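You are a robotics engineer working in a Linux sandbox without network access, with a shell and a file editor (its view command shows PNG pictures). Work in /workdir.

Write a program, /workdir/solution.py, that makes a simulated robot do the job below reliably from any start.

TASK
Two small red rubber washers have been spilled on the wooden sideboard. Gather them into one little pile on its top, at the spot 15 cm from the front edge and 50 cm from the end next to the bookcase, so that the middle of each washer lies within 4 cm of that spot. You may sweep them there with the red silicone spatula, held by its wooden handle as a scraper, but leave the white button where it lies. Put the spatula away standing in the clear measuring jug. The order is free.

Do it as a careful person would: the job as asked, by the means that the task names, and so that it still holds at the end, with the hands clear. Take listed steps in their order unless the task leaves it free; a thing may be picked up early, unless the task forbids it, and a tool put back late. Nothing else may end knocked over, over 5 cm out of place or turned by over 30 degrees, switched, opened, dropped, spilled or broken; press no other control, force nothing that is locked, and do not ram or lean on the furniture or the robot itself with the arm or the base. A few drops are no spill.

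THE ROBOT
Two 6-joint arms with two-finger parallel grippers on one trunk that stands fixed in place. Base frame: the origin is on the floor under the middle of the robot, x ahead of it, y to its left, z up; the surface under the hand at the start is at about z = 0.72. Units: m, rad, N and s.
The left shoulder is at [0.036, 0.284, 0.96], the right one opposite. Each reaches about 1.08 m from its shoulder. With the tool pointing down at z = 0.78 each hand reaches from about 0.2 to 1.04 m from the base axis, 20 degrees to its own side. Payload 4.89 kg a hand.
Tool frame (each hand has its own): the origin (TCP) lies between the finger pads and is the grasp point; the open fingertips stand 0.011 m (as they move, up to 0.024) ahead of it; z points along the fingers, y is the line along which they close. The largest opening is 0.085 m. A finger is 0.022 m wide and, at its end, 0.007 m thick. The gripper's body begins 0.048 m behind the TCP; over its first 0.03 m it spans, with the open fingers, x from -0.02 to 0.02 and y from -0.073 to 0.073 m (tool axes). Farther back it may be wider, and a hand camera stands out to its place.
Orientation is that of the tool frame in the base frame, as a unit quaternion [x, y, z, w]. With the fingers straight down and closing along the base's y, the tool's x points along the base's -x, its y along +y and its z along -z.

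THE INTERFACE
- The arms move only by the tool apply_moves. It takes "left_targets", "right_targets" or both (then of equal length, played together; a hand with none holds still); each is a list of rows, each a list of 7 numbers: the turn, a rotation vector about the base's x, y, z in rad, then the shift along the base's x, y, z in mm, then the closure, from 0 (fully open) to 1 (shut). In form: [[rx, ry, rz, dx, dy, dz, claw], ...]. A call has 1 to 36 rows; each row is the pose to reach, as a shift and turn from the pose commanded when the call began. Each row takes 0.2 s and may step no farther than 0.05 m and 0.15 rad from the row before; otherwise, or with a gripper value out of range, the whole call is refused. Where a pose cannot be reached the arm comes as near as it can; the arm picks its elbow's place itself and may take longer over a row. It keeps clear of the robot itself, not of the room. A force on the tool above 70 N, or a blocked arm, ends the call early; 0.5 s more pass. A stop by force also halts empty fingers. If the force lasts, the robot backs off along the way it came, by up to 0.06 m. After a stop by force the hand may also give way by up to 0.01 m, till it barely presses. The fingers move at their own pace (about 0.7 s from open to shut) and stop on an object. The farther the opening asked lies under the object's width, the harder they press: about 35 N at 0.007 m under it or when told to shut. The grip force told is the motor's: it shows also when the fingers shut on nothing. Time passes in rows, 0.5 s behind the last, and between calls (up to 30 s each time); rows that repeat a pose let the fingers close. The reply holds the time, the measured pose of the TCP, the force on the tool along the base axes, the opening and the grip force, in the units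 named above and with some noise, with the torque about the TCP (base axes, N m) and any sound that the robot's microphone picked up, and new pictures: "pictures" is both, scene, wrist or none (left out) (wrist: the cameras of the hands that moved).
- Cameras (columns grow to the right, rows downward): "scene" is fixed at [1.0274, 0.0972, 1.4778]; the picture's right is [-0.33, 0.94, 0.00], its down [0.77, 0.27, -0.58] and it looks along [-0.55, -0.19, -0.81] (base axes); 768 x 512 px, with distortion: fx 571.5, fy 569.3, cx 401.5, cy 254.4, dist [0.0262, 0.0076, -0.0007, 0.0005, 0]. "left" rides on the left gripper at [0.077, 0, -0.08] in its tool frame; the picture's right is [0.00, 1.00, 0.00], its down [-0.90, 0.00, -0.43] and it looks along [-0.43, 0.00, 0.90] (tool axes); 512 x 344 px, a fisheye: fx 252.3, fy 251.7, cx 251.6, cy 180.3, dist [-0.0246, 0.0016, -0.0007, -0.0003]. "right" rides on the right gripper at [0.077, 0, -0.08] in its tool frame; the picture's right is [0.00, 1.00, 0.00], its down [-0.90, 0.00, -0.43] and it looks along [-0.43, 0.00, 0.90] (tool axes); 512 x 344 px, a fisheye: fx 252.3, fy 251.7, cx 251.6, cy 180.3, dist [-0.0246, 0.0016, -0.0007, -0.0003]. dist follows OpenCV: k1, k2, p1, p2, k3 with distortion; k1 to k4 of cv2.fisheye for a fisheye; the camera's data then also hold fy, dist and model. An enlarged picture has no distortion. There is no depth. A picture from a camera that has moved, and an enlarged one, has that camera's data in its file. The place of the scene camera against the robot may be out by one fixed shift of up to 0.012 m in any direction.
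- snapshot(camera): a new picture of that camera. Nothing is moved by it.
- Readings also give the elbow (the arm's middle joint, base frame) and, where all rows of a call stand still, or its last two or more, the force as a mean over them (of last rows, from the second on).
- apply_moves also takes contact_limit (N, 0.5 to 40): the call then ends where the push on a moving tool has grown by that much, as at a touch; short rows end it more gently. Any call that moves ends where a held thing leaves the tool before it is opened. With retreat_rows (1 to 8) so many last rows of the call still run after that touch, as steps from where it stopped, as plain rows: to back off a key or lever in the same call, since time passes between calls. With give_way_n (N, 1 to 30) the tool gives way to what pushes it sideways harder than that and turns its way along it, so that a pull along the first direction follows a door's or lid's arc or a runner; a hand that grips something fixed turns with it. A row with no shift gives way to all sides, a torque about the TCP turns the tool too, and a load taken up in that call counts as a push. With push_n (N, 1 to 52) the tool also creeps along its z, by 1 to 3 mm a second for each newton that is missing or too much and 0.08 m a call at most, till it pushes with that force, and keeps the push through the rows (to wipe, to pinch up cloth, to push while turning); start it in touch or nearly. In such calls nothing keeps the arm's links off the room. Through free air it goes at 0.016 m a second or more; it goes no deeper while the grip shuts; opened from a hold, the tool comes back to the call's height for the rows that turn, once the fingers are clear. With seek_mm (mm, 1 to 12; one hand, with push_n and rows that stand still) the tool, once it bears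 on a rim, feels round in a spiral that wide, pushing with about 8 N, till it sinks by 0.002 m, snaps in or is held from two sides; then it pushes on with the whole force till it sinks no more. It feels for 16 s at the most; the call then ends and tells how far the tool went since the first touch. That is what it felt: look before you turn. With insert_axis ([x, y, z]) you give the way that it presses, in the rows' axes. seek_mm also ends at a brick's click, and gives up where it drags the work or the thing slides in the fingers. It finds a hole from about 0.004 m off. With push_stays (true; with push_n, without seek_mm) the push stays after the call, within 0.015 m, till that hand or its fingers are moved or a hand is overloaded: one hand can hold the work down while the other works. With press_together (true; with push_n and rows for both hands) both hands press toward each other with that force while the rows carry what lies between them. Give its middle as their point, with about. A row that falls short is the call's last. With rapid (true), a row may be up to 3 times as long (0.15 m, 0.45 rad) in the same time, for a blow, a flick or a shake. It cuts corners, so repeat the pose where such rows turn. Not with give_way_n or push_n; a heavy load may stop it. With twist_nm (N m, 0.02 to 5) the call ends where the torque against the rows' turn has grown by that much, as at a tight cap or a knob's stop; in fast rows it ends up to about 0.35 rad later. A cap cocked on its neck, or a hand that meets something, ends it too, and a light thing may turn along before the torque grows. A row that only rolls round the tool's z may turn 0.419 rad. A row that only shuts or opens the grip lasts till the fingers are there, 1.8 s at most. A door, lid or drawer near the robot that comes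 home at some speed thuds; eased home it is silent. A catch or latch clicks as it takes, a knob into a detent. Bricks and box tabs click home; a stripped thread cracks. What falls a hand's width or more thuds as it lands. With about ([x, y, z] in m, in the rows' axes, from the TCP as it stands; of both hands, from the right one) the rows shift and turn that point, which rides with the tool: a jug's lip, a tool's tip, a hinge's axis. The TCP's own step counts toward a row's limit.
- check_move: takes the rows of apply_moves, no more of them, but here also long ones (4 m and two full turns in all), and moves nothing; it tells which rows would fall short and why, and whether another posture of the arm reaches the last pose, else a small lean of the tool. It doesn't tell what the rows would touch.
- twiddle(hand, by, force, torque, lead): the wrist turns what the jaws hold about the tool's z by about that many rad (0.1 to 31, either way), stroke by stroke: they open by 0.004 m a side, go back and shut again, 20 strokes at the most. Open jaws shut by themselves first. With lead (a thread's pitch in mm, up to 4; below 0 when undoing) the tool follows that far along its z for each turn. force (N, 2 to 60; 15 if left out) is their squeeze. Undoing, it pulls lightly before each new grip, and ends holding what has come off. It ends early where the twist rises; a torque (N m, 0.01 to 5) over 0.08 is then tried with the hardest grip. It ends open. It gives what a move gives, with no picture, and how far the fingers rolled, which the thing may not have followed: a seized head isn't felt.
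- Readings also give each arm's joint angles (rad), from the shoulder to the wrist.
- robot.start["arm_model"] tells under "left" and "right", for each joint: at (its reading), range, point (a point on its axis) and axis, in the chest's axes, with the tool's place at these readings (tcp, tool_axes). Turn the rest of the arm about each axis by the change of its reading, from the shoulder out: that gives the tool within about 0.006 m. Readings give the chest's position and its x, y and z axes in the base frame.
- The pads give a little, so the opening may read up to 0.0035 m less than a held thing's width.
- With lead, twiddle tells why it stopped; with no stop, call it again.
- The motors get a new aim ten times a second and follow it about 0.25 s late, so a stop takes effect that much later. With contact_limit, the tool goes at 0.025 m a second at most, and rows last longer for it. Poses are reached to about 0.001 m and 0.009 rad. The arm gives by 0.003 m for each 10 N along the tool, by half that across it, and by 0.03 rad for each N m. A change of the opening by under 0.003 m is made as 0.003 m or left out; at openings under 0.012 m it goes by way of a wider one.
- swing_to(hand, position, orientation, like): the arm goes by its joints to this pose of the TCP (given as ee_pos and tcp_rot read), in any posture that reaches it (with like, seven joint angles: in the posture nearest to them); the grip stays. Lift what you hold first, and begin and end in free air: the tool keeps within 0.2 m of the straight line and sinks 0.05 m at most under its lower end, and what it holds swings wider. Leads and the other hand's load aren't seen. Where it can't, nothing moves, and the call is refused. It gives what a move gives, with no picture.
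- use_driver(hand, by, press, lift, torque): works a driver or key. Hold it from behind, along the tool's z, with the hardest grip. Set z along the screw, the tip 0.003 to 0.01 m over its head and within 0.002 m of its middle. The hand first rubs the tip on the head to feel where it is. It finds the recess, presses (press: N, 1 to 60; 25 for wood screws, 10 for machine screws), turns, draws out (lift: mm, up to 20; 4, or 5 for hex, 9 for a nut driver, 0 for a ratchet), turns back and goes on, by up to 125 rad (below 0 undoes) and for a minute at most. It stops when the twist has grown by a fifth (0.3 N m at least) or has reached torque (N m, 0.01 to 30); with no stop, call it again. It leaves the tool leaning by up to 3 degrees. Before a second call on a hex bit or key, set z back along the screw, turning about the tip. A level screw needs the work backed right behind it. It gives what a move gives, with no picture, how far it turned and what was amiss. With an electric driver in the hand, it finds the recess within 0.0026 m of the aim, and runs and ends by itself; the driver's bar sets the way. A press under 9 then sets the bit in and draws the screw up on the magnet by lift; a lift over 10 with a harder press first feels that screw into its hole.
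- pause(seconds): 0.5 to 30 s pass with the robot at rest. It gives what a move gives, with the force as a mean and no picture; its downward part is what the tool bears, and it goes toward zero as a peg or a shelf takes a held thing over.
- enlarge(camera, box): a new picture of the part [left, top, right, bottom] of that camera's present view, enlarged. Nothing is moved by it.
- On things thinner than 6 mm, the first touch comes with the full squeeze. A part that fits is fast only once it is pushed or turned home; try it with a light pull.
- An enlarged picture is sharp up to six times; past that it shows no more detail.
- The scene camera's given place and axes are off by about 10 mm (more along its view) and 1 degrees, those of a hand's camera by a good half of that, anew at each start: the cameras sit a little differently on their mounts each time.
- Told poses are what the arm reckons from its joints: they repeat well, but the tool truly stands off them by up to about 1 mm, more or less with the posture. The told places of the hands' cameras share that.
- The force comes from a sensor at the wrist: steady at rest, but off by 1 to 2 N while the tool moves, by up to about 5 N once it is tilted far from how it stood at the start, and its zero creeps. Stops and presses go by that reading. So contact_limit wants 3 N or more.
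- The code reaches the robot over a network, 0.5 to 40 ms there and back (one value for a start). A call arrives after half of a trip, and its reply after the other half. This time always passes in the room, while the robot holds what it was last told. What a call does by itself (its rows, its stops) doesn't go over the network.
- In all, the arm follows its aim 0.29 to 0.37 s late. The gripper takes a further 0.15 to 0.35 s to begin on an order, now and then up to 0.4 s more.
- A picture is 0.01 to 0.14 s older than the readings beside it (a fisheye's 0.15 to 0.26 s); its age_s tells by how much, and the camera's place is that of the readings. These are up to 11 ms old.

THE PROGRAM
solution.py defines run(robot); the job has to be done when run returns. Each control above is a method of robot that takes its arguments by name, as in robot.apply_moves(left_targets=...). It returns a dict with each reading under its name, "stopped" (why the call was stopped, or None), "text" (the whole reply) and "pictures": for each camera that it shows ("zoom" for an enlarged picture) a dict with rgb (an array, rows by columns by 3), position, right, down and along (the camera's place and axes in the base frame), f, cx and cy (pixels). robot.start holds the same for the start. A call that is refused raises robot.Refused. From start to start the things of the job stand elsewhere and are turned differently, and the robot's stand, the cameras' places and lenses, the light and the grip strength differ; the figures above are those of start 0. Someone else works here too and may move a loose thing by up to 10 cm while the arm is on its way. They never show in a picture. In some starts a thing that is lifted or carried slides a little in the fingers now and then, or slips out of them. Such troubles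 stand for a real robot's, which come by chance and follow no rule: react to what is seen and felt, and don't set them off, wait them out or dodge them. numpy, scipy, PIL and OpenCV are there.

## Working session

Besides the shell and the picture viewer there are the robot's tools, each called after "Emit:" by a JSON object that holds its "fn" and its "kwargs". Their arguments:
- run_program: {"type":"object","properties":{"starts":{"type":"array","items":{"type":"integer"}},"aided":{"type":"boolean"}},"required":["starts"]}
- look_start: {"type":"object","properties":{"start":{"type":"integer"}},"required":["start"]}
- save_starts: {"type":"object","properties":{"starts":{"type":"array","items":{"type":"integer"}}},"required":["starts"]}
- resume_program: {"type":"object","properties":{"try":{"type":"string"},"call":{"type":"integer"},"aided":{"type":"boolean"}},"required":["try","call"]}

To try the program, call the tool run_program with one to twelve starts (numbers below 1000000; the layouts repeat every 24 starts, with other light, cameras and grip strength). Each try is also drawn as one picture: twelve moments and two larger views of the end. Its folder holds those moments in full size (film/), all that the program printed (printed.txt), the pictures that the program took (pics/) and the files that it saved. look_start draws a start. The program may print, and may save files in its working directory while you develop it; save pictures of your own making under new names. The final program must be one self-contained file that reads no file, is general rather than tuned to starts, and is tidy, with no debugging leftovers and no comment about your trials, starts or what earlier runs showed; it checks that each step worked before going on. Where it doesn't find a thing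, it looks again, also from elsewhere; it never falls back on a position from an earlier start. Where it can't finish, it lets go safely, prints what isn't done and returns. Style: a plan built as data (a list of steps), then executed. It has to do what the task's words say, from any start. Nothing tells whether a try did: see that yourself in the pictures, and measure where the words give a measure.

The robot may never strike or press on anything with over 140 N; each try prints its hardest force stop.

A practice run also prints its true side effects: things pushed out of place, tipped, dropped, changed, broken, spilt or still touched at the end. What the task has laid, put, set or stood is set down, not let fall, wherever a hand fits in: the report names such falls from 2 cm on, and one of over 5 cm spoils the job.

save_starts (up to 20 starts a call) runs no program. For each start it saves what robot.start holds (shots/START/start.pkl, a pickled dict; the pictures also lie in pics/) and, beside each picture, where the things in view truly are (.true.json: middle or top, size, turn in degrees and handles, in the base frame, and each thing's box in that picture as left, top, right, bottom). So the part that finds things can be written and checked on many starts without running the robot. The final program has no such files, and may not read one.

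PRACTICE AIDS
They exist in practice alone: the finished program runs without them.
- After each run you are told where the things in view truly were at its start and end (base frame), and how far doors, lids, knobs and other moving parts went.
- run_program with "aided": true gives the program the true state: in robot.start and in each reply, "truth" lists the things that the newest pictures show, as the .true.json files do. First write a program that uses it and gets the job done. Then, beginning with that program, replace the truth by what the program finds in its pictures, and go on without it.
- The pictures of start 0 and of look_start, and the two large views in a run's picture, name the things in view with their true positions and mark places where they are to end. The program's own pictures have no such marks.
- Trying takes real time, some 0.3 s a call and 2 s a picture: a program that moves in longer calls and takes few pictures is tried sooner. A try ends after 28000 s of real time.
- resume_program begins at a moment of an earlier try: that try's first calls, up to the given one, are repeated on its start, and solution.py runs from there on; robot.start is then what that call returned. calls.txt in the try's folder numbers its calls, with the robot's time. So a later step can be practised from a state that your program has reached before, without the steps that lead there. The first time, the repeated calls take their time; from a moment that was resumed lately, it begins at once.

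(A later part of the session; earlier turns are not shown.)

View /workdir/runs/041_start208/film.png

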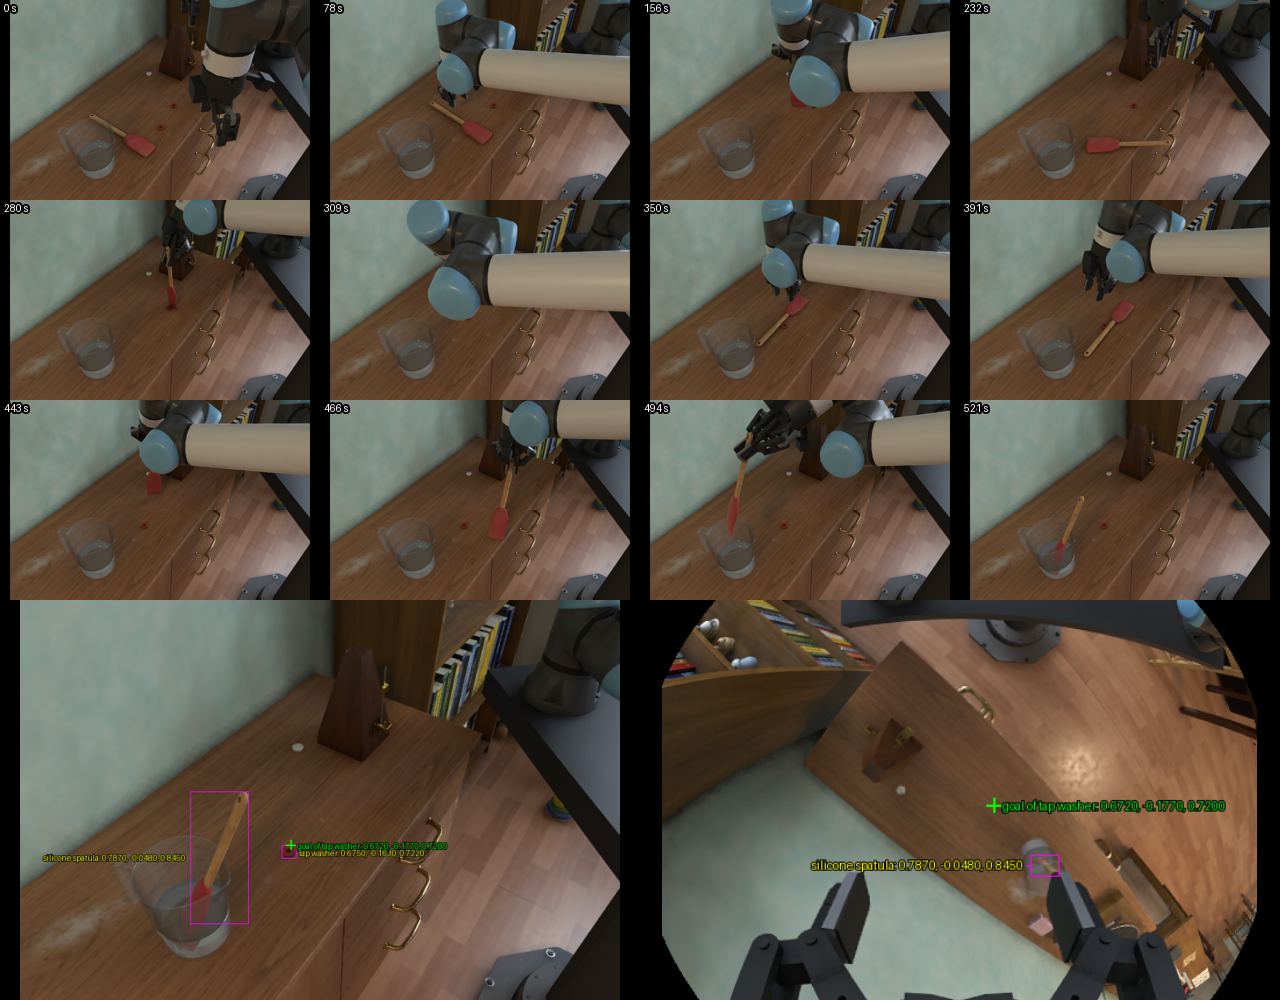

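```bash
cd /workdir && ls runs/041_start208 runs/041_start208/pics | head -30; head -c 2500 runs/041_start208/calls.txt; cat dev/sheet.py; cat dev/rec.py
```

```text
runs/041_start208:
calls.txt
film
film.png
pics
printed.txt
solution.py

runs/041_start208/pics:
000_left.json
000_left.png
000_right.json
000_right.png
000_scene.json
000_scene.png
004_scene.json
004_scene.png
005_left.json
005_left.png
006_right.json
006_right.png
009_left.json
009_left.png
011_left.json
011_left.png
014_left.json
014_left.png
016_left.json
016_left.png
019_left.json
1 4.9 s apply_moves
2 9.7 s apply_moves
3 9.7 s snapshot
4 9.8 s snapshot
5 9.9 s snapshot
6 14.9 s apply_moves
7 14.9 s snapshot
8 18.0 s apply_moves
9 18.0 s snapshot
10 21.1 s apply_moves
11 21.1 s snapshot
12 24.1 s apply_moves
13 24.2 s snapshot
14 27.8 s apply_moves
15 27.8 s snapshot
16 37.0 s apply_moves
17 40.4 s apply_moves
18 40.5 s snapshot
19 40.5 s snapshot
20 42.3 s apply_moves
21 44.9 s apply_moves
22 46.7 s apply_moves
23 47.9 s apply_moves
24 49.5 s apply_moves
25 51.1 s apply_moves
26 53.9 s apply_moves
27 53.9 s snapshot
28 54.0 s snapshot
29 59.1 s apply_moves
30 59.1 s snapshot
31 59.2 s snapshot
32 61.0 s apply_moves
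33 63.6 s apply_moves
34 65.2 s apply_moves
35 66.8 s apply_moves
36 69.1 s apply_moves
37 70.7 s apply_moves
38 73.3 s apply_moves
39 73.3 s snapshot
40 73.4 s snapshot
41 77.6 s apply_moves
42 77.6 s snapshot
43 77.7 s snapshot
44 79.5 s apply_moves
45 82.1 s apply_moves
46 83.7 s apply_moves
47 85.3 s apply_moves
48 91.8 s apply_moves
49 94.6 s apply_moves
50 98.0 s apply_moves
51 99.4 s apply_moves
52 101.0 s apply_moves
53 103.1 s apply_moves
54 103.1 s snapshot
55 103.2 s snapshot
56 106.5 s apply_moves
57 106.6 s snapshot
58 106.6 s snapshot
59 108.5 s apply_moves
60 111.1 s apply_moves
61 112.7 s apply_moves
62 114.3 s apply_moves
63 122.5 s apply_moves
64 123.7 s apply_moves
65 123.7 s snapshot
66 123.7 s snapshot
67 127.4 s apply_moves
68 130.6 s apply_moves
69 130.7 s snapshot
70 130.7 s snapshot
71 133.0 s apply_moves
72 133.1 s snapshot
73 133.1 s snapshot
74 139.2 s apply_moves
75 139.2 s snapshot
76 139.2 s snapshot
77 143.3 s apply_moves
78 146.3 s apply_moves
79 146.3 s snapshot
80 146.4 s snapshot
81 149.6 s apply_moves
82 149.7 s snapshot
83 149.7 s snapshot
84 153.2 s apply_moves
85 153.3 s snapshot
86 153.3 s snapshot
87 155.6 s apply_moves
88 155.7 s snapshot
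89 155.7 s snapshot
90 158.5 s apply_moves
91 158.5 s snapshot
92 158.6 s snapshot
93 160.9 s apply_moves
94 161.0 s snapshot
95 161.0 s snapshot
96 167.2 s apply_moves
97 170.6 s apply_moves
98 172.2 s apply_moves
99 173.8 s apply_moves
100 175.5 s apply_moves
101 175.6 s snapshot
102 175.6 s snapshot
103 181.1 s apply_moves
104 181.1 s snapshot
105 181.1 s snapshot
106 185.9 s apply_moves
107 185.9 s snapshot
108 186.0 s snapshot
109 189.5 s apply_moves
110 189.5 s snapshot
111 189.5 s snapshot
112 193.0 s apply_moves
113 193.0 s snapshot
114 193.1 s snapshot
115 196.5 s apply_moves
116 196.6 s snapshot
117 196.6 s snapshot
118 200.7 s apply_"""sheet.py RUN CALLS: the logged pictures of these calls side by side in /tmp/a.png"""
import pickle,sys,cv2,numpy as np
log=pickle.load(open(f'/workdir/runs/{sys.argv[1]}/log.pkl','rb')); ims=[]
for i in sys.argv[2:]:
    p=next(iter(log[int(i)][2]['pictures'].values())); im=cv2.resize(cv2.imdecode(p['rgb'],1)[...,::-1],(512,344)).copy(); cv2.putText(im,i,(5,20),0,.7,(0,255,255),2); ims.append(im)
while len(ims)%3: ims.append(0*ims[0])
cv2.imwrite('/tmp/a.png',np.vstack([np.hstack(ims[i:i+3]) for i in range(0,len(ims),3)]))


import pickle as _pickle, copy as _copy, sys as _sys
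class _Recorder:
    def __init__(self, robot):
        self._robot, self.start, self.Refused, self.log = robot, robot.start, robot.Refused, [('start', {}, self._pack(robot.start))]
    def _pack(self, r):
        r = dict(r); r.pop('text', None)
        r['pictures'] = {c: dict(p, rgb=cv2.imencode('.png', p['rgb'])[1]) for c, p in (r.get('pictures') or {}).items()}
        f, stack = _sys._getframe(2), []
        while f and f.f_code.co_name != 'run':
            stack.append(f.f_code.co_name)
            if f.f_code.co_name == 'call': job = f.f_locals['self']; r['state'] = _copy.deepcopy(dict({k: v for k, v in vars(job.room).items() if k != 'board'}, board=job.room.board and vars(job.room.board), errors=job.errors, holds=[h.hold for h in job.hands]))
            f = f.f_back
        r['stack'] = [n for n in stack[::-1] if n not in ('call', '_play', '_find_way', 'view')]
        return r
    def __getattr__(self, name):
        def call(**k):
            r = getattr(self._robot, name)(**k); self.log.append((name, k, self._pack(r))); return r
        return call
_run = run
def run(robot):
    rec = _Recorder(robot)
    try:
        _run(rec)
    finally:
        _pickle.dump(rec.log, open('log.pkl', 'wb'))
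```

```bash
cd /workdir && cat src/p3_motion.py src/p5_spatula.py
```

```text
# ---------------------------------------------------------------------------- moving among the things

class Room:
    """What is known of the sideboard and of the things on it. The washers are named 0 and 1."""

    MARGINS = {'sideboard': 0.0, 'spatula': 0.002, 'button': 0.005, 0: 0.002, 1: 0.002}

    def __init__(self):
        self.board = self.button = self.metronome = self.jug = self.jug_handle = self.spatula = None
        self.washers = {}
        self.missing = {0, 1, 'spatula', 'jug'}
        self.surveyed = self.stowed = False

    @property
    def spot(self):
        return self.board.at(*SPOT)

    def distances(self, points):
        """For each obstacle by name, how far the points are from it."""
        local, depth = self.board.local(points), self.board.depth
        found = {'trunk': box_distance(points, *Arm.BEAM), 'wall': depth + 0.005 - local[..., 1]}
        if not self.surveyed:
            found['unseen'] = box_distance(local, (-2, 0, -1), (2, depth, 0.24))
            return found
        found['sideboard'] = np.minimum(box_distance(local, (0, 0, -1), (2, depth, 0)),
                                        box_distance(local, (0, -0.04, -1), (2, 0, -0.07)))
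        found['bookcase'] = box_distance(local, (-2, BOOKCASE_FRONT, -1), (BOOKCASE_SIDE, 2, 2))
        for name, place in [*self.washers.items(), ('button', self.button)]:
            if place is not None:
                found[name] = column_distance(points, place, (WASHER_RADIUS,) * 2, (-1, WASHER_HEIGHT / 2))
        if self.metronome is not None:
            found['metronome'] = self._from_metronome(local - self.board.local(self.metronome))
        if self.jug is not None:
            found['jug'] = self._from_jug(points)
        if self.stowed:
            found['spatula'] = column_distance(points, self.jug, (0.05, 0.11), (JUG_HEIGHT, SPATULA_LENGTH))
        elif self.spatula is not None:
            inside = (points - self.spatula[:3, 3]) @ self.spatula[:3, :3]
            half = SPATULA_THICKNESS / 2
            found['spatula'] = np.minimum(*(
                box_distance(inside, (-half, -width, -length), (half, width, 0)) for width, length in
                ((BLADE_HALF_WIDTH, BLADE_LENGTH), (HANDLE_HALF_WIDTH, SPATULA_LENGTH))))
        return found

    @staticmethod
    def _from_metronome(local):
        """The tapered case, with the rod and its catch in front and the key at the side."""
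        half = np.interp(local[..., 2], (0, METRONOME_HEIGHT), (METRONOME_HALF_FOOT, METRONOME_HALF_TOP))
        high = np.stack([half, half, np.full_like(half, METRONOME_HEIGHT)], -1)
        return np.min([box_distance(local, -high, high),
                       box_distance(local, (-0.015, -0.068, 0.05), (0.015, 0, 0.20)),
                       box_distance(local, (-0.020, -0.087, 0.05), (0.020, 0, 0.075)),
                       box_distance(local, (-0.085, -0.015, 0.015), (0, 0.015, 0.045))], 0)

    def _from_jug(self, points):
        """The body with its spout and handle; a handle that wasn't made out may be on any side."""
        body = column_distance(points, self.jug, (JUG_FOOT_RADIUS, JUG_RIM_RADIUS + 0.002), (0, JUG_HEIGHT))
        if self.jug_handle is None:
            return np.minimum(body, column_distance(points, self.jug, (0.107, 0.107), (0.035, JUG_HEIGHT)))
        inside = (points - self.jug) @ pose_of(self.jug, heading(self.jug_handle), UP)[:3, :3]
        return np.min([body, box_distance(inside, (0, -0.014, 0.035), (0.107, 0.014, 0.135)),
                       box_distance(inside, (-0.072, -0.014, 0.12), (0, 0.014, JUG_HEIGHT))], 0)

    def clearances(self, balls, ignore=()):
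        """The room that sets of balls leave beyond each obstacle's margin, along a new last axis."""
        return np.stack([(distance - balls[..., 3]).min(-1) - self.MARGINS.get(name, 0.012)
                         for name, distance in self.distances(balls[..., :3]).items()
                         if name not in ignore], -1)

    def exposure(self, spatulas, drift=0):
        """From 0 to about 1, how badly the spatula would land if it fell from these poses.

        It topples over a flat side, that of its lean plus the hand's drift, and needs a stretch of bare top there.
        """
        tip, axis = spatulas[..., :3, 3], spatulas[..., :3, 2]
        height = np.maximum(np.minimum(tip, tip - SPATULA_LENGTH * axis)[..., 2] - TOP_Z, 0)
        sides = heading(np.add.outer((-np.pi / 2, np.pi / 2), azimuth(spatulas[..., :3, 1])))
        stretch = 0.11 + 0.11 * np.abs(axis[..., 2]) + 0.3 * height
        u, v, _ = np.moveaxis(self.board.local(tip + stretch[..., None] * sides), -1, 0)
        off_the_top, on_the_wall = 0.25 - np.minimum(u, v) / 0.04, (v + 0.06 - self.board.depth) / 0.04
        harm = np.maximum(np.clip(off_the_top, 0, 1), 0.5 * np.clip(on_the_wall, 0, 1))
        for place, radius, weight in ((self.metronome, 0.12, 1.0), (self.jug, 0.085, 0.4), (self.button, 0.045, 0.4)):
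            if place is not None:
                nearest = np.clip(np.sum((place - tip) * sides, -1, keepdims=True), 0.05, SPATULA_LENGTH)
                harm = np.maximum(harm, weight * np.clip((radius - gap(tip + nearest * sides, place)) / 0.03, 0, 1))
        chance = np.clip(0.5 + 5 * np.sum(sides[0] * (drift - axis), -1), 0, 1)
        return chance * harm[0] + (1 - chance) * harm[1] + height


class Hand:
    """One arm with its gripper. While it holds the spatula, hold is the spatula's pose in the tool frame."""

    def __init__(self, name, job):
        self.name, self.job, self.arm = name, job, Arm(name, job.readings)
        self.opening, self.hold = FULL_OPENING, None
        picture = job.readings['pictures'][name]
        self.camera = np.linalg.inv(self.pose) @ pose_of(picture['position'], picture['right'], picture['along'])

    def reading(self, name):
        return np.array(self.job.readings[f'{self.name}_{name}'])

    @property
    def pose(self):
        axes = Rotation.from_quat(self.reading('tcp_rot')).as_matrix()
        return pose_of(self.reading('ee_pos'), axes[:, 0], axes[:, 2])

    @property
    def tip(self):
        """Where the held spatula's tip is."""
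        return (self.pose @ self.hold)[:3, 3]

    @property
    def pivot(self):
        """What goes straight in a move, in the tool frame: the scraper's tip, or else the TCP."""
        return self.hold if self.holds_as_scraper() else np.eye(4)

    @property
    def other(self):
        return next(hand for hand in self.job.hands if hand is not self)

    def balls(self, poses, **state):
        """Balls that fill the arm and its load at these poses; the state may give another opening or hold."""
        hold = state.get('hold', self.hold)
        balls = self.arm.balls(poses, state.get('opening', self.reading('grip_width')))
        return balls if hold is None else np.concatenate([balls, placed(poses @ hold, spatula_balls())], -2)

    def clearances(self, poses, ignore=(), **state):
        """The room left to each obstacle and to the other, parked arm, along a new last axis."""
        balls, other = self.balls(poses, **state), self.other.arm.balls(self.other.arm.parked(), FULL_OPENING)
        apart = (cdist(balls[..., :3].reshape(-1, 3), other[:, :3]) - other[:, 3]).min(1)
        apart = (apart.reshape(balls.shape[:-1]) - balls[..., 3]).min(-1, keepdims=True)
        return np.concatenate([self.job.room.clearances(balls, ignore), apart - 0.03], -1)

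    def room_left(self, poses, ignore=(), **state):
        """The least clearance at each pose; minus infinity where the pose is out of reach."""
        left = np.where(self.arm.reaches(poses), 0.0, -np.inf)
        within = np.isfinite(left)
        if within.any():
            left[within] = self.clearances(poses[within], ignore, **state).min(-1)
        return left

    def exposure(self, poses):
        return np.zeros(poses.shape[:-2]) if self.hold is None else self.job.room.exposure(poses @ self.hold)

    def leg_costs(self, poses, **state):
        """For the leg between any two of these poses: how long it takes, and more where a load is exposed."""
        hold, toil = state.get('hold', self.hold), 0.05 + self.arm.toil(poses[:, None], poses)
        if hold is None:
            return toil
        first, last = np.triu_indices(len(poses), 1)
        on_the_way = self.arm.between(poses[first], poses[last], (0.1, 0.3, 0.5, 0.7, 0.9), self.pivot)
        drift = 0.1 * (poses[last, :3, 3] - poses[first, :3, 3]) / toil[first, last, None]
        both_ways = self.job.room.exposure(on_the_way @ hold, np.array([[drift], [-drift]])).mean(1)
        exposure = np.zeros_like(toil)
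        exposure[first, last], exposure[last, first] = both_ways
        return toil * (1 + 25 * exposure)

    def stops_around(self, start, end):
        """Poses that a way might lead through: above and beside the straight one."""
        along, backward, _ = self.job.room.board.axes
        stops = []
        for pose in self.arm.between(start, end, (0, 0.5, 1), self.pivot):
            inward = unit(level(self.arm.base - pose[:3, 3]))
            shifts = [up * (UP + share * inward) for up in (0.03, 0.08, 0.16, 0.26) for share in (0, 0.6)]
            shifts += [up * UP + 0.06 * side for up in (0, 0.16) for side in (along, -along, backward, -backward)]
            stops.extend(shifted(pose, np.array([*shifts, 0.12 * inward, -0.08 * pose[:3, 2]])))
        return np.array(stops)

    def stops_over_top(self, start, end):
        """More such poses for the scraper: low over the top, and leaning toward one of its flat sides."""
        board, ends = self.job.room.board, np.stack([start, end]) @ self.hold
        u, v = grid([*board.local(ends[:, :3, 3])[:, 0], 0.45, 0.65], (0.12, 0.26))
        tips = np.concatenate([ends[:, :3, 3], board.at(u, v, 0.03)])
        quarter, lean = grid(np.arange(4) * np.pi / 2, (-0.2, 0.2))
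        faces = heading(azimuth(board.along) + quarter)
        x, z = np.concatenate([ends[:, :3, 0], faces]), np.concatenate([ends[:, :3, 2], lean[:, None] * faces - UP])
        return pose_of(tips[:, None], x, z).reshape(-1, 4, 4) @ np.linalg.inv(self.hold)

    def route(self, start, end, ignore=(), **state):
        """Waypoints of a short way with room to spare, or None. A load is kept low and away from the edges."""
        def is_free(nodes, least, first, last):
            poses = self.arm.way(nodes[first], nodes[last], self.pivot, 0.012, 0.05)
            return (np.all(self.arm.reaches(poses) | (effort(poses, start) < 0.015))
                    and np.all(self.clearances(poses, ignore, **state) >= least))

        stops = self.stops_around(start, end)
        if self.holds_as_scraper():
            stops = np.concatenate([stops, self.stops_over_top(start, end)])
        at_ends = self.clearances(np.stack([start, end]), ignore, **state).min(0) - 0.003
        for spare in (0.014, 0.004):
            least = np.minimum(at_ends, spare)
            free = self.arm.reaches(stops) & np.all(self.clearances(stops, ignore, **state) >= least, -1)
            nodes = np.concatenate([[start], stops[free], [end]])
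            path = cheapest_path(self.leg_costs(nodes, **state), functools.partial(is_free, nodes, least),
                                 np.exp(-effort(nodes[:, None], nodes) / 0.08))
            if path is not None:
                return nodes[path]
        return None

    def move(self, waypoints, step=0.04, limit=None):
        """Go straight from waypoint to waypoint; with a force limit, tell whether a touch ended it."""
        waypoints, rows = np.reshape(waypoints, (-1, 4, 4)), []
        for start, end, shift in zip([self.pose, *waypoints], waypoints, np.broadcast_to(step, len(waypoints))):
            rows += [*self.arm.way(start, end, self.pivot, shift, 0.13), end]
        rows = np.array(rows + rows[-1:])
        while len(rows):
            count = np.argmax(np.append(turn_between(rows[:36], self.pose) > 2.8, True))
            part, rows = rows[:count], rows[count:]
            turns = Rotation.from_matrix(part[:, :3, :3] @ self.pose[:3, :3].T).as_rotvec()
            shifts = 1000 * (part[:, :3, 3] - self.pose[:3, 3])
            stopped = self._play(np.hstack([turns, shifts]), **({'contact_limit': limit} if limit else {}))
            if self.hold is not None and not self.pinches():
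                self.hold = None
                self.job.room.missing.add('spatula')
                raise Setback('the spatula slipped out of the fingers')
            if stopped and limit:
                return True
            if stopped or effort(self.pose, part[-1]) > 0.012:
                raise Setback(f'the {self.name} arm did not get through: {stopped}')
        return False

    def travel(self, poses):
        """Travel to this pose, or to the first of these poses that a way leads to."""
        self.other.park()
        self._find_way(poses)

    def _find_way(self, poses):
        for pose in np.reshape(poses, (-1, 4, 4))[:8]:
            if effort(self.pose, pose) < 0.002:
                return
            waypoints = self.route(self.pose, pose)
            if waypoints is not None:
                self.move(waypoints, 0.04 if self.hold is None else 0.02)
                return
        raise Setback(f'there is no free way for the {self.name} arm')

    def park(self):
        if not self.is_parked():
            self._find_way(self.arm.parked())

    def is_parked(self):
        return effort(self.pose, self.arm.parked()) < 0.01

    def open_to(self, opening):
        if opening != self.opening:
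            self.opening = opening
            self._play(np.zeros((2, 6)))

    def pinches(self):
        """Whether the fingers stand as far apart as the handle is wide."""
        return abs(self.reading('grip_width') - 2 * HANDLE_HALF_WIDTH) < 0.007

    def measure_hold(self, views):
        """Take the hold from the first of these views that shows the blade."""
        holds = (find_hold(view, self.pose, held_length(self.hold)) for view in views)
        self.hold = next((hold for hold in holds if hold is not None), self.hold)

    def holds_as_scraper(self):
        """Whether it has the handle near its end and nearly in line, with enough of it between the pads."""
        return (self.hold is not None and turn_between(self.hold, np.eye(4)) < np.radians(44)
                and 0.195 < held_length(self.hold) < SPATULA_LENGTH - 0.014)

    def _play(self, rows, **options):
        rows = np.column_stack([rows, np.full(len(rows), 1 - self.opening / FULL_OPENING)]).tolist()
        return self.job.call('apply_moves', **{f'{self.name}_targets': rows}, **options)['stopped']


# ---------------------------------------------------------------------------- handling the spatula

# To sweep, the left hand pinches the handle near its end, nearly in line with it. The fingers get
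# round the handle like that where it stands out over the front edge.
SCRAPER_ANGLE, SCRAPER_LENGTHS, OVERHANG = np.radians(27), (0.222, 0.229, 0.236), 0.042
HOVER = 0.035

Grip = namedtuple('Grip', 'hand hold twist cost', defaults=(np.eye(4), 0))
Grip.__doc__ = """A way to take the spatula. Where the fingers come down askew, they turn it by twist."""


def scraper_grips(job):
    return [Grip(job.left, hold_of(SCRAPER_ANGLE, length)) for length in SCRAPER_LENGTHS]


def carrying_grips(job):
    """Ways to pinch the handle where it lies on the top, with the fingertips just clear of that."""
    angles = np.radians([30, 45, 60, 75, 90, 105, 120, 128, 135, -60, -75, -90, -105, -120, -128, -135, -150])
    grips = []
    for hand, angle, length in itertools.product(job.hands, angles, (0.122, 0.145, 0.17, 0.2, 0.23)):
        hold = hold_of(angle, length)
        face = np.sign(angle) * hold[:3, 0]
        upright, leaning = abs(np.sin(angle)), abs(np.cos(angle))
        reach = (fingertip(2 * HANDLE_HALF_WIDTH) - PAD_MIDDLE[2]) * upright + 0.011 * leaning
        rise = reach + 0.001 - SPATULA_THICKNESS / 2
        cost = 3 * length + 0.5 * leaning ** 2 + (0.3 if hand is job.right else 0)
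        grips.append(Grip(hand, pose_of(hold[:3, 3] - rise * face, face, hold[:3, 2]), cost=cost))
    return grips


def grip_room(grip, spatulas):
    """The room left for taking or laying the spatula at these poses with this grip."""
    tools = np.reshape(spatulas, (-1, 4, 4)) @ np.linalg.inv(grip.hold)
    left = grip.hand.room_left(tools, ('spatula',), opening=HANDLE_OPENING, hold=None)
    return np.where(grip.hand.arm.reaches(shifted(tools, HOVER * UP)), left, -np.inf)


def lies_clear(room, spatulas):
    """For each of these poses, whether the spatula lies clear of everything else there."""
    return room.clearances(placed(spatulas, spatula_balls()), ('spatula', 'sideboard')).min(-1) > 0.012


def fitted(room, grip):
    """The grip with the least twist at which it can take the spatula where that lies, or None."""
    angles = np.radians([0, 11, -11, 22, -22, 33, -33])
    axes = np.column_stack([0 * angles, np.sin(angles), np.cos(angles)])
    twists = pose_of((grip.hold[:3, 3] @ grip.hold[:3, 2]) * (axes - [0, 0, 1]), [1, 0, 0], axes)
    spatulas = room.spatula @ twists
    fits = (grip_room(grip, spatulas) > 0.002) & (lies_clear(room, spatulas) | (angles == 0))
    best = np.argmax(fits)
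    return grip._replace(twist=twists[best], cost=grip.cost + 3 * abs(angles[best])) if fits[best] else None


def places_at_edge(job):
    """Poses with the handle out over the front edge, where the left hand can take it for sweeping."""
    board, grip = job.room.board, scraper_grips(job)[0]
    u, slant = grid(np.arange(0.2, 1.0, 0.025), np.radians(np.arange(-45, 46, 9)))
    angle = azimuth(board.backward) + slant
    places = lying(board.at(u, -OVERHANG) + (SCRAPER_LENGTHS[0] - BLADE_MIDDLE) * heading(angle), angle)
    places = places[lies_clear(job.room, places)]
    left = np.min([grip_room(grip, turned(places, slack)) for slack in (-0.04, 0, 0.04)], 0)
    return places[(left > 0.004) & job.left.arm.reaches(places @ np.linalg.inv(grip.hold), slack=-0.012)]


def places_on_top(room):
    """Poses with all of the spatula on the top."""
    u, v, angle = grid(np.arange(0.3, 0.95, 0.06), (0.05, 0.11, 0.17, 0.23), np.radians(np.arange(0, 360, 20)))
    places = lying(room.board.at(u, v), angle)
    ends = carry(places, np.array([[0, 0, 0], [0, 0, -SPATULA_LENGTH]]))
    return places[(room.board.inset(ends).min(-1) > 0.02) & lies_clear(room, places)]


def plan_carry(job):
    """A grip and a place to carry the spatula to: the front edge, or a stop on the way there."""
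    room, grips, edge = job.room, carrying_grips(job), places_at_edge(job)
    now = [grip for grip in (fitted(room, grip) for grip in grips) if grip is not None]

    def costs(some_grips, places):
        return np.array([np.where(grip_room(grip, places) > 0, grip.cost, np.inf)
                         for grip in some_grips]).reshape(len(some_grips), len(places))

    def best_carry(places, onward):
        """Tries the likeliest pairs of grip and place, and prefers one with a low way between."""
        bounds = costs(now, places) + onward + effort(places, room.spatula)
        order, best, plan = bounds.copy(), np.inf, None
        for _ in range(min(np.isfinite(bounds).sum(), 14)):
            row, column = np.unravel_index(np.argmin(order), order.shape)
            grip, place = now[row], places[column]
            ends = shifted(np.stack([room.spatula @ grip.twist, place]) @ np.linalg.inv(grip.hold), HOVER * UP)
            if bounds[row, column] < best:
                way = grip.hand.route(*ends, ('spatula',), hold=grip.hold, opening=2 * HANDLE_HALF_WIDTH)
                cost = np.inf if way is None else bounds[row, column] + 3 * (way[:, 2, 3].max() - ends[1, 2, 3])
                best, plan = min((best, plan), (cost, (grip, place)), key=lambda item: item[0])
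            order[row] += 0.1
            order[:, column] += 0.02
            order[row, column] = np.inf
        return plan

    slant = np.arccos(np.clip(edge[:, :3, 2] @ room.board.backward, -1, 1))
    plan = best_carry(edge, 0.4 * slant)
    if plan is None:
        stops = places_on_top(room)
        stops = stops[effort(stops, room.spatula) > 0.08]
        onward = [grip for grip, row in zip(grips, costs(grips, edge)) if np.isfinite(row).any()]
        plan = best_carry(stops, costs(onward, stops).min(0, initial=np.inf))
    if plan is None:
        room.missing.add('spatula')
        raise Setback('no way was found to bring the spatula to the front edge')
    return plan


def pick_up(job, grip):
    """Take the spatula with this grip; tells False where a look from close by shows it elsewhere."""
    room, hand, expected = job.room, grip.hand, job.room.spatula
    to_tool = grip.twist @ np.linalg.inv(grip.hold)
    hand.open_to(HANDLE_OPENING + 0.025 * abs(grip.twist[1, 2]))
    heights = shifted(expected @ to_tool, np.array([0.1, 0.07, HOVER])[:, None] * UP)
    hand.travel(heights[hand.room_left(heights) > 0])
    if 'spatula' not in job.look(hand):
        job.miss('spatula')
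    tool = room.spatula @ to_tool
    if (effort(room.spatula, expected) > 0.02 or not hand.arm.reaches(tool, slack=0.007)
            or hand.clearances(tool, ('spatula',), opening=HANDLE_OPENING).min() < -0.004):
        return False
    hand.move(shifted(tool, 0.03 * UP))
    if hand.move(tool, 0.004, limit=5) and effort(hand.pose, tool) > 0.003:
        raise Setback('the fingers met something on the way to the spatula')
    hand.open_to(0)
    if not hand.pinches():
        raise Setback('the fingers missed the spatula')
    hand.hold, room.spatula = grip.hold, None
    hand.move(shifted(hand.pose, HOVER * UP), 0.015)
    return True


def lay_down(job, hand, places):
    """Lay the spatula at the first of these places that the hand gets to, and look at it."""
    hand.travel(shifted(np.reshape(places, (-1, 4, 4)) @ np.linalg.inv(hand.hold), HOVER * UP))
    above = hand.pose
    hand.move(shifted(above, np.array([0.01 - HOVER, -HOVER])[:, None] * UP), (0.005, 0.0025), limit=6)
    spatula, hand.hold = hand.pose @ hand.hold, None
    job.room.spatula = lying(spatula[:3, 3] - BLADE_MIDDLE * spatula[:3, 2], azimuth(spatula[:3, 2]))
    hand.open_to(HANDLE_OPENING)
    hand.move(shifted(above, 0.01 * UP), 0.015)
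    job.confirm('spatula', hand, carry(job.room.spatula, np.array([[0, 0, 0], [0, 0, -0.15]])))


def holder(job):
    return next((hand for hand in job.hands if hand.hold is not None), None)


def put_down(job):
    """Lay the spatula at the front edge, else handle last where the top is bare, else at the edge upside down."""
    hand, edge, choices = holder(job), places_at_edge(job), []
    for places, face, slope in ((edge, UP, 0), (places_on_top(job.room), UP, 0.07), (edge, -UP, 0)):
        places = pose_of(places[:, :3, 3], face, places[:, :3, 2] - slope * UP)
        places = places[grip_room(Grip(hand, hand.hold), places) > 0]
        choices.extend(places[np.argsort(hand.arm.toil(hand.pose, places @ np.linalg.inv(hand.hold)))[:3]])
    lay_down(job, hand, choices)


def take_spatula(job):
    """Take the spatula for sweeping or, where it doesn't lie right for that, lay it better."""
    if holder(job):
        put_down(job)
        return
    for grip in scraper_grips(job):
        if grip_room(grip, job.room.spatula)[0] > 0.002:
            pick_up(job, grip)
            return
    grip, place = plan_carry(job)
    if pick_up(job, grip):
        lay_down(job, grip.hand, place)
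```

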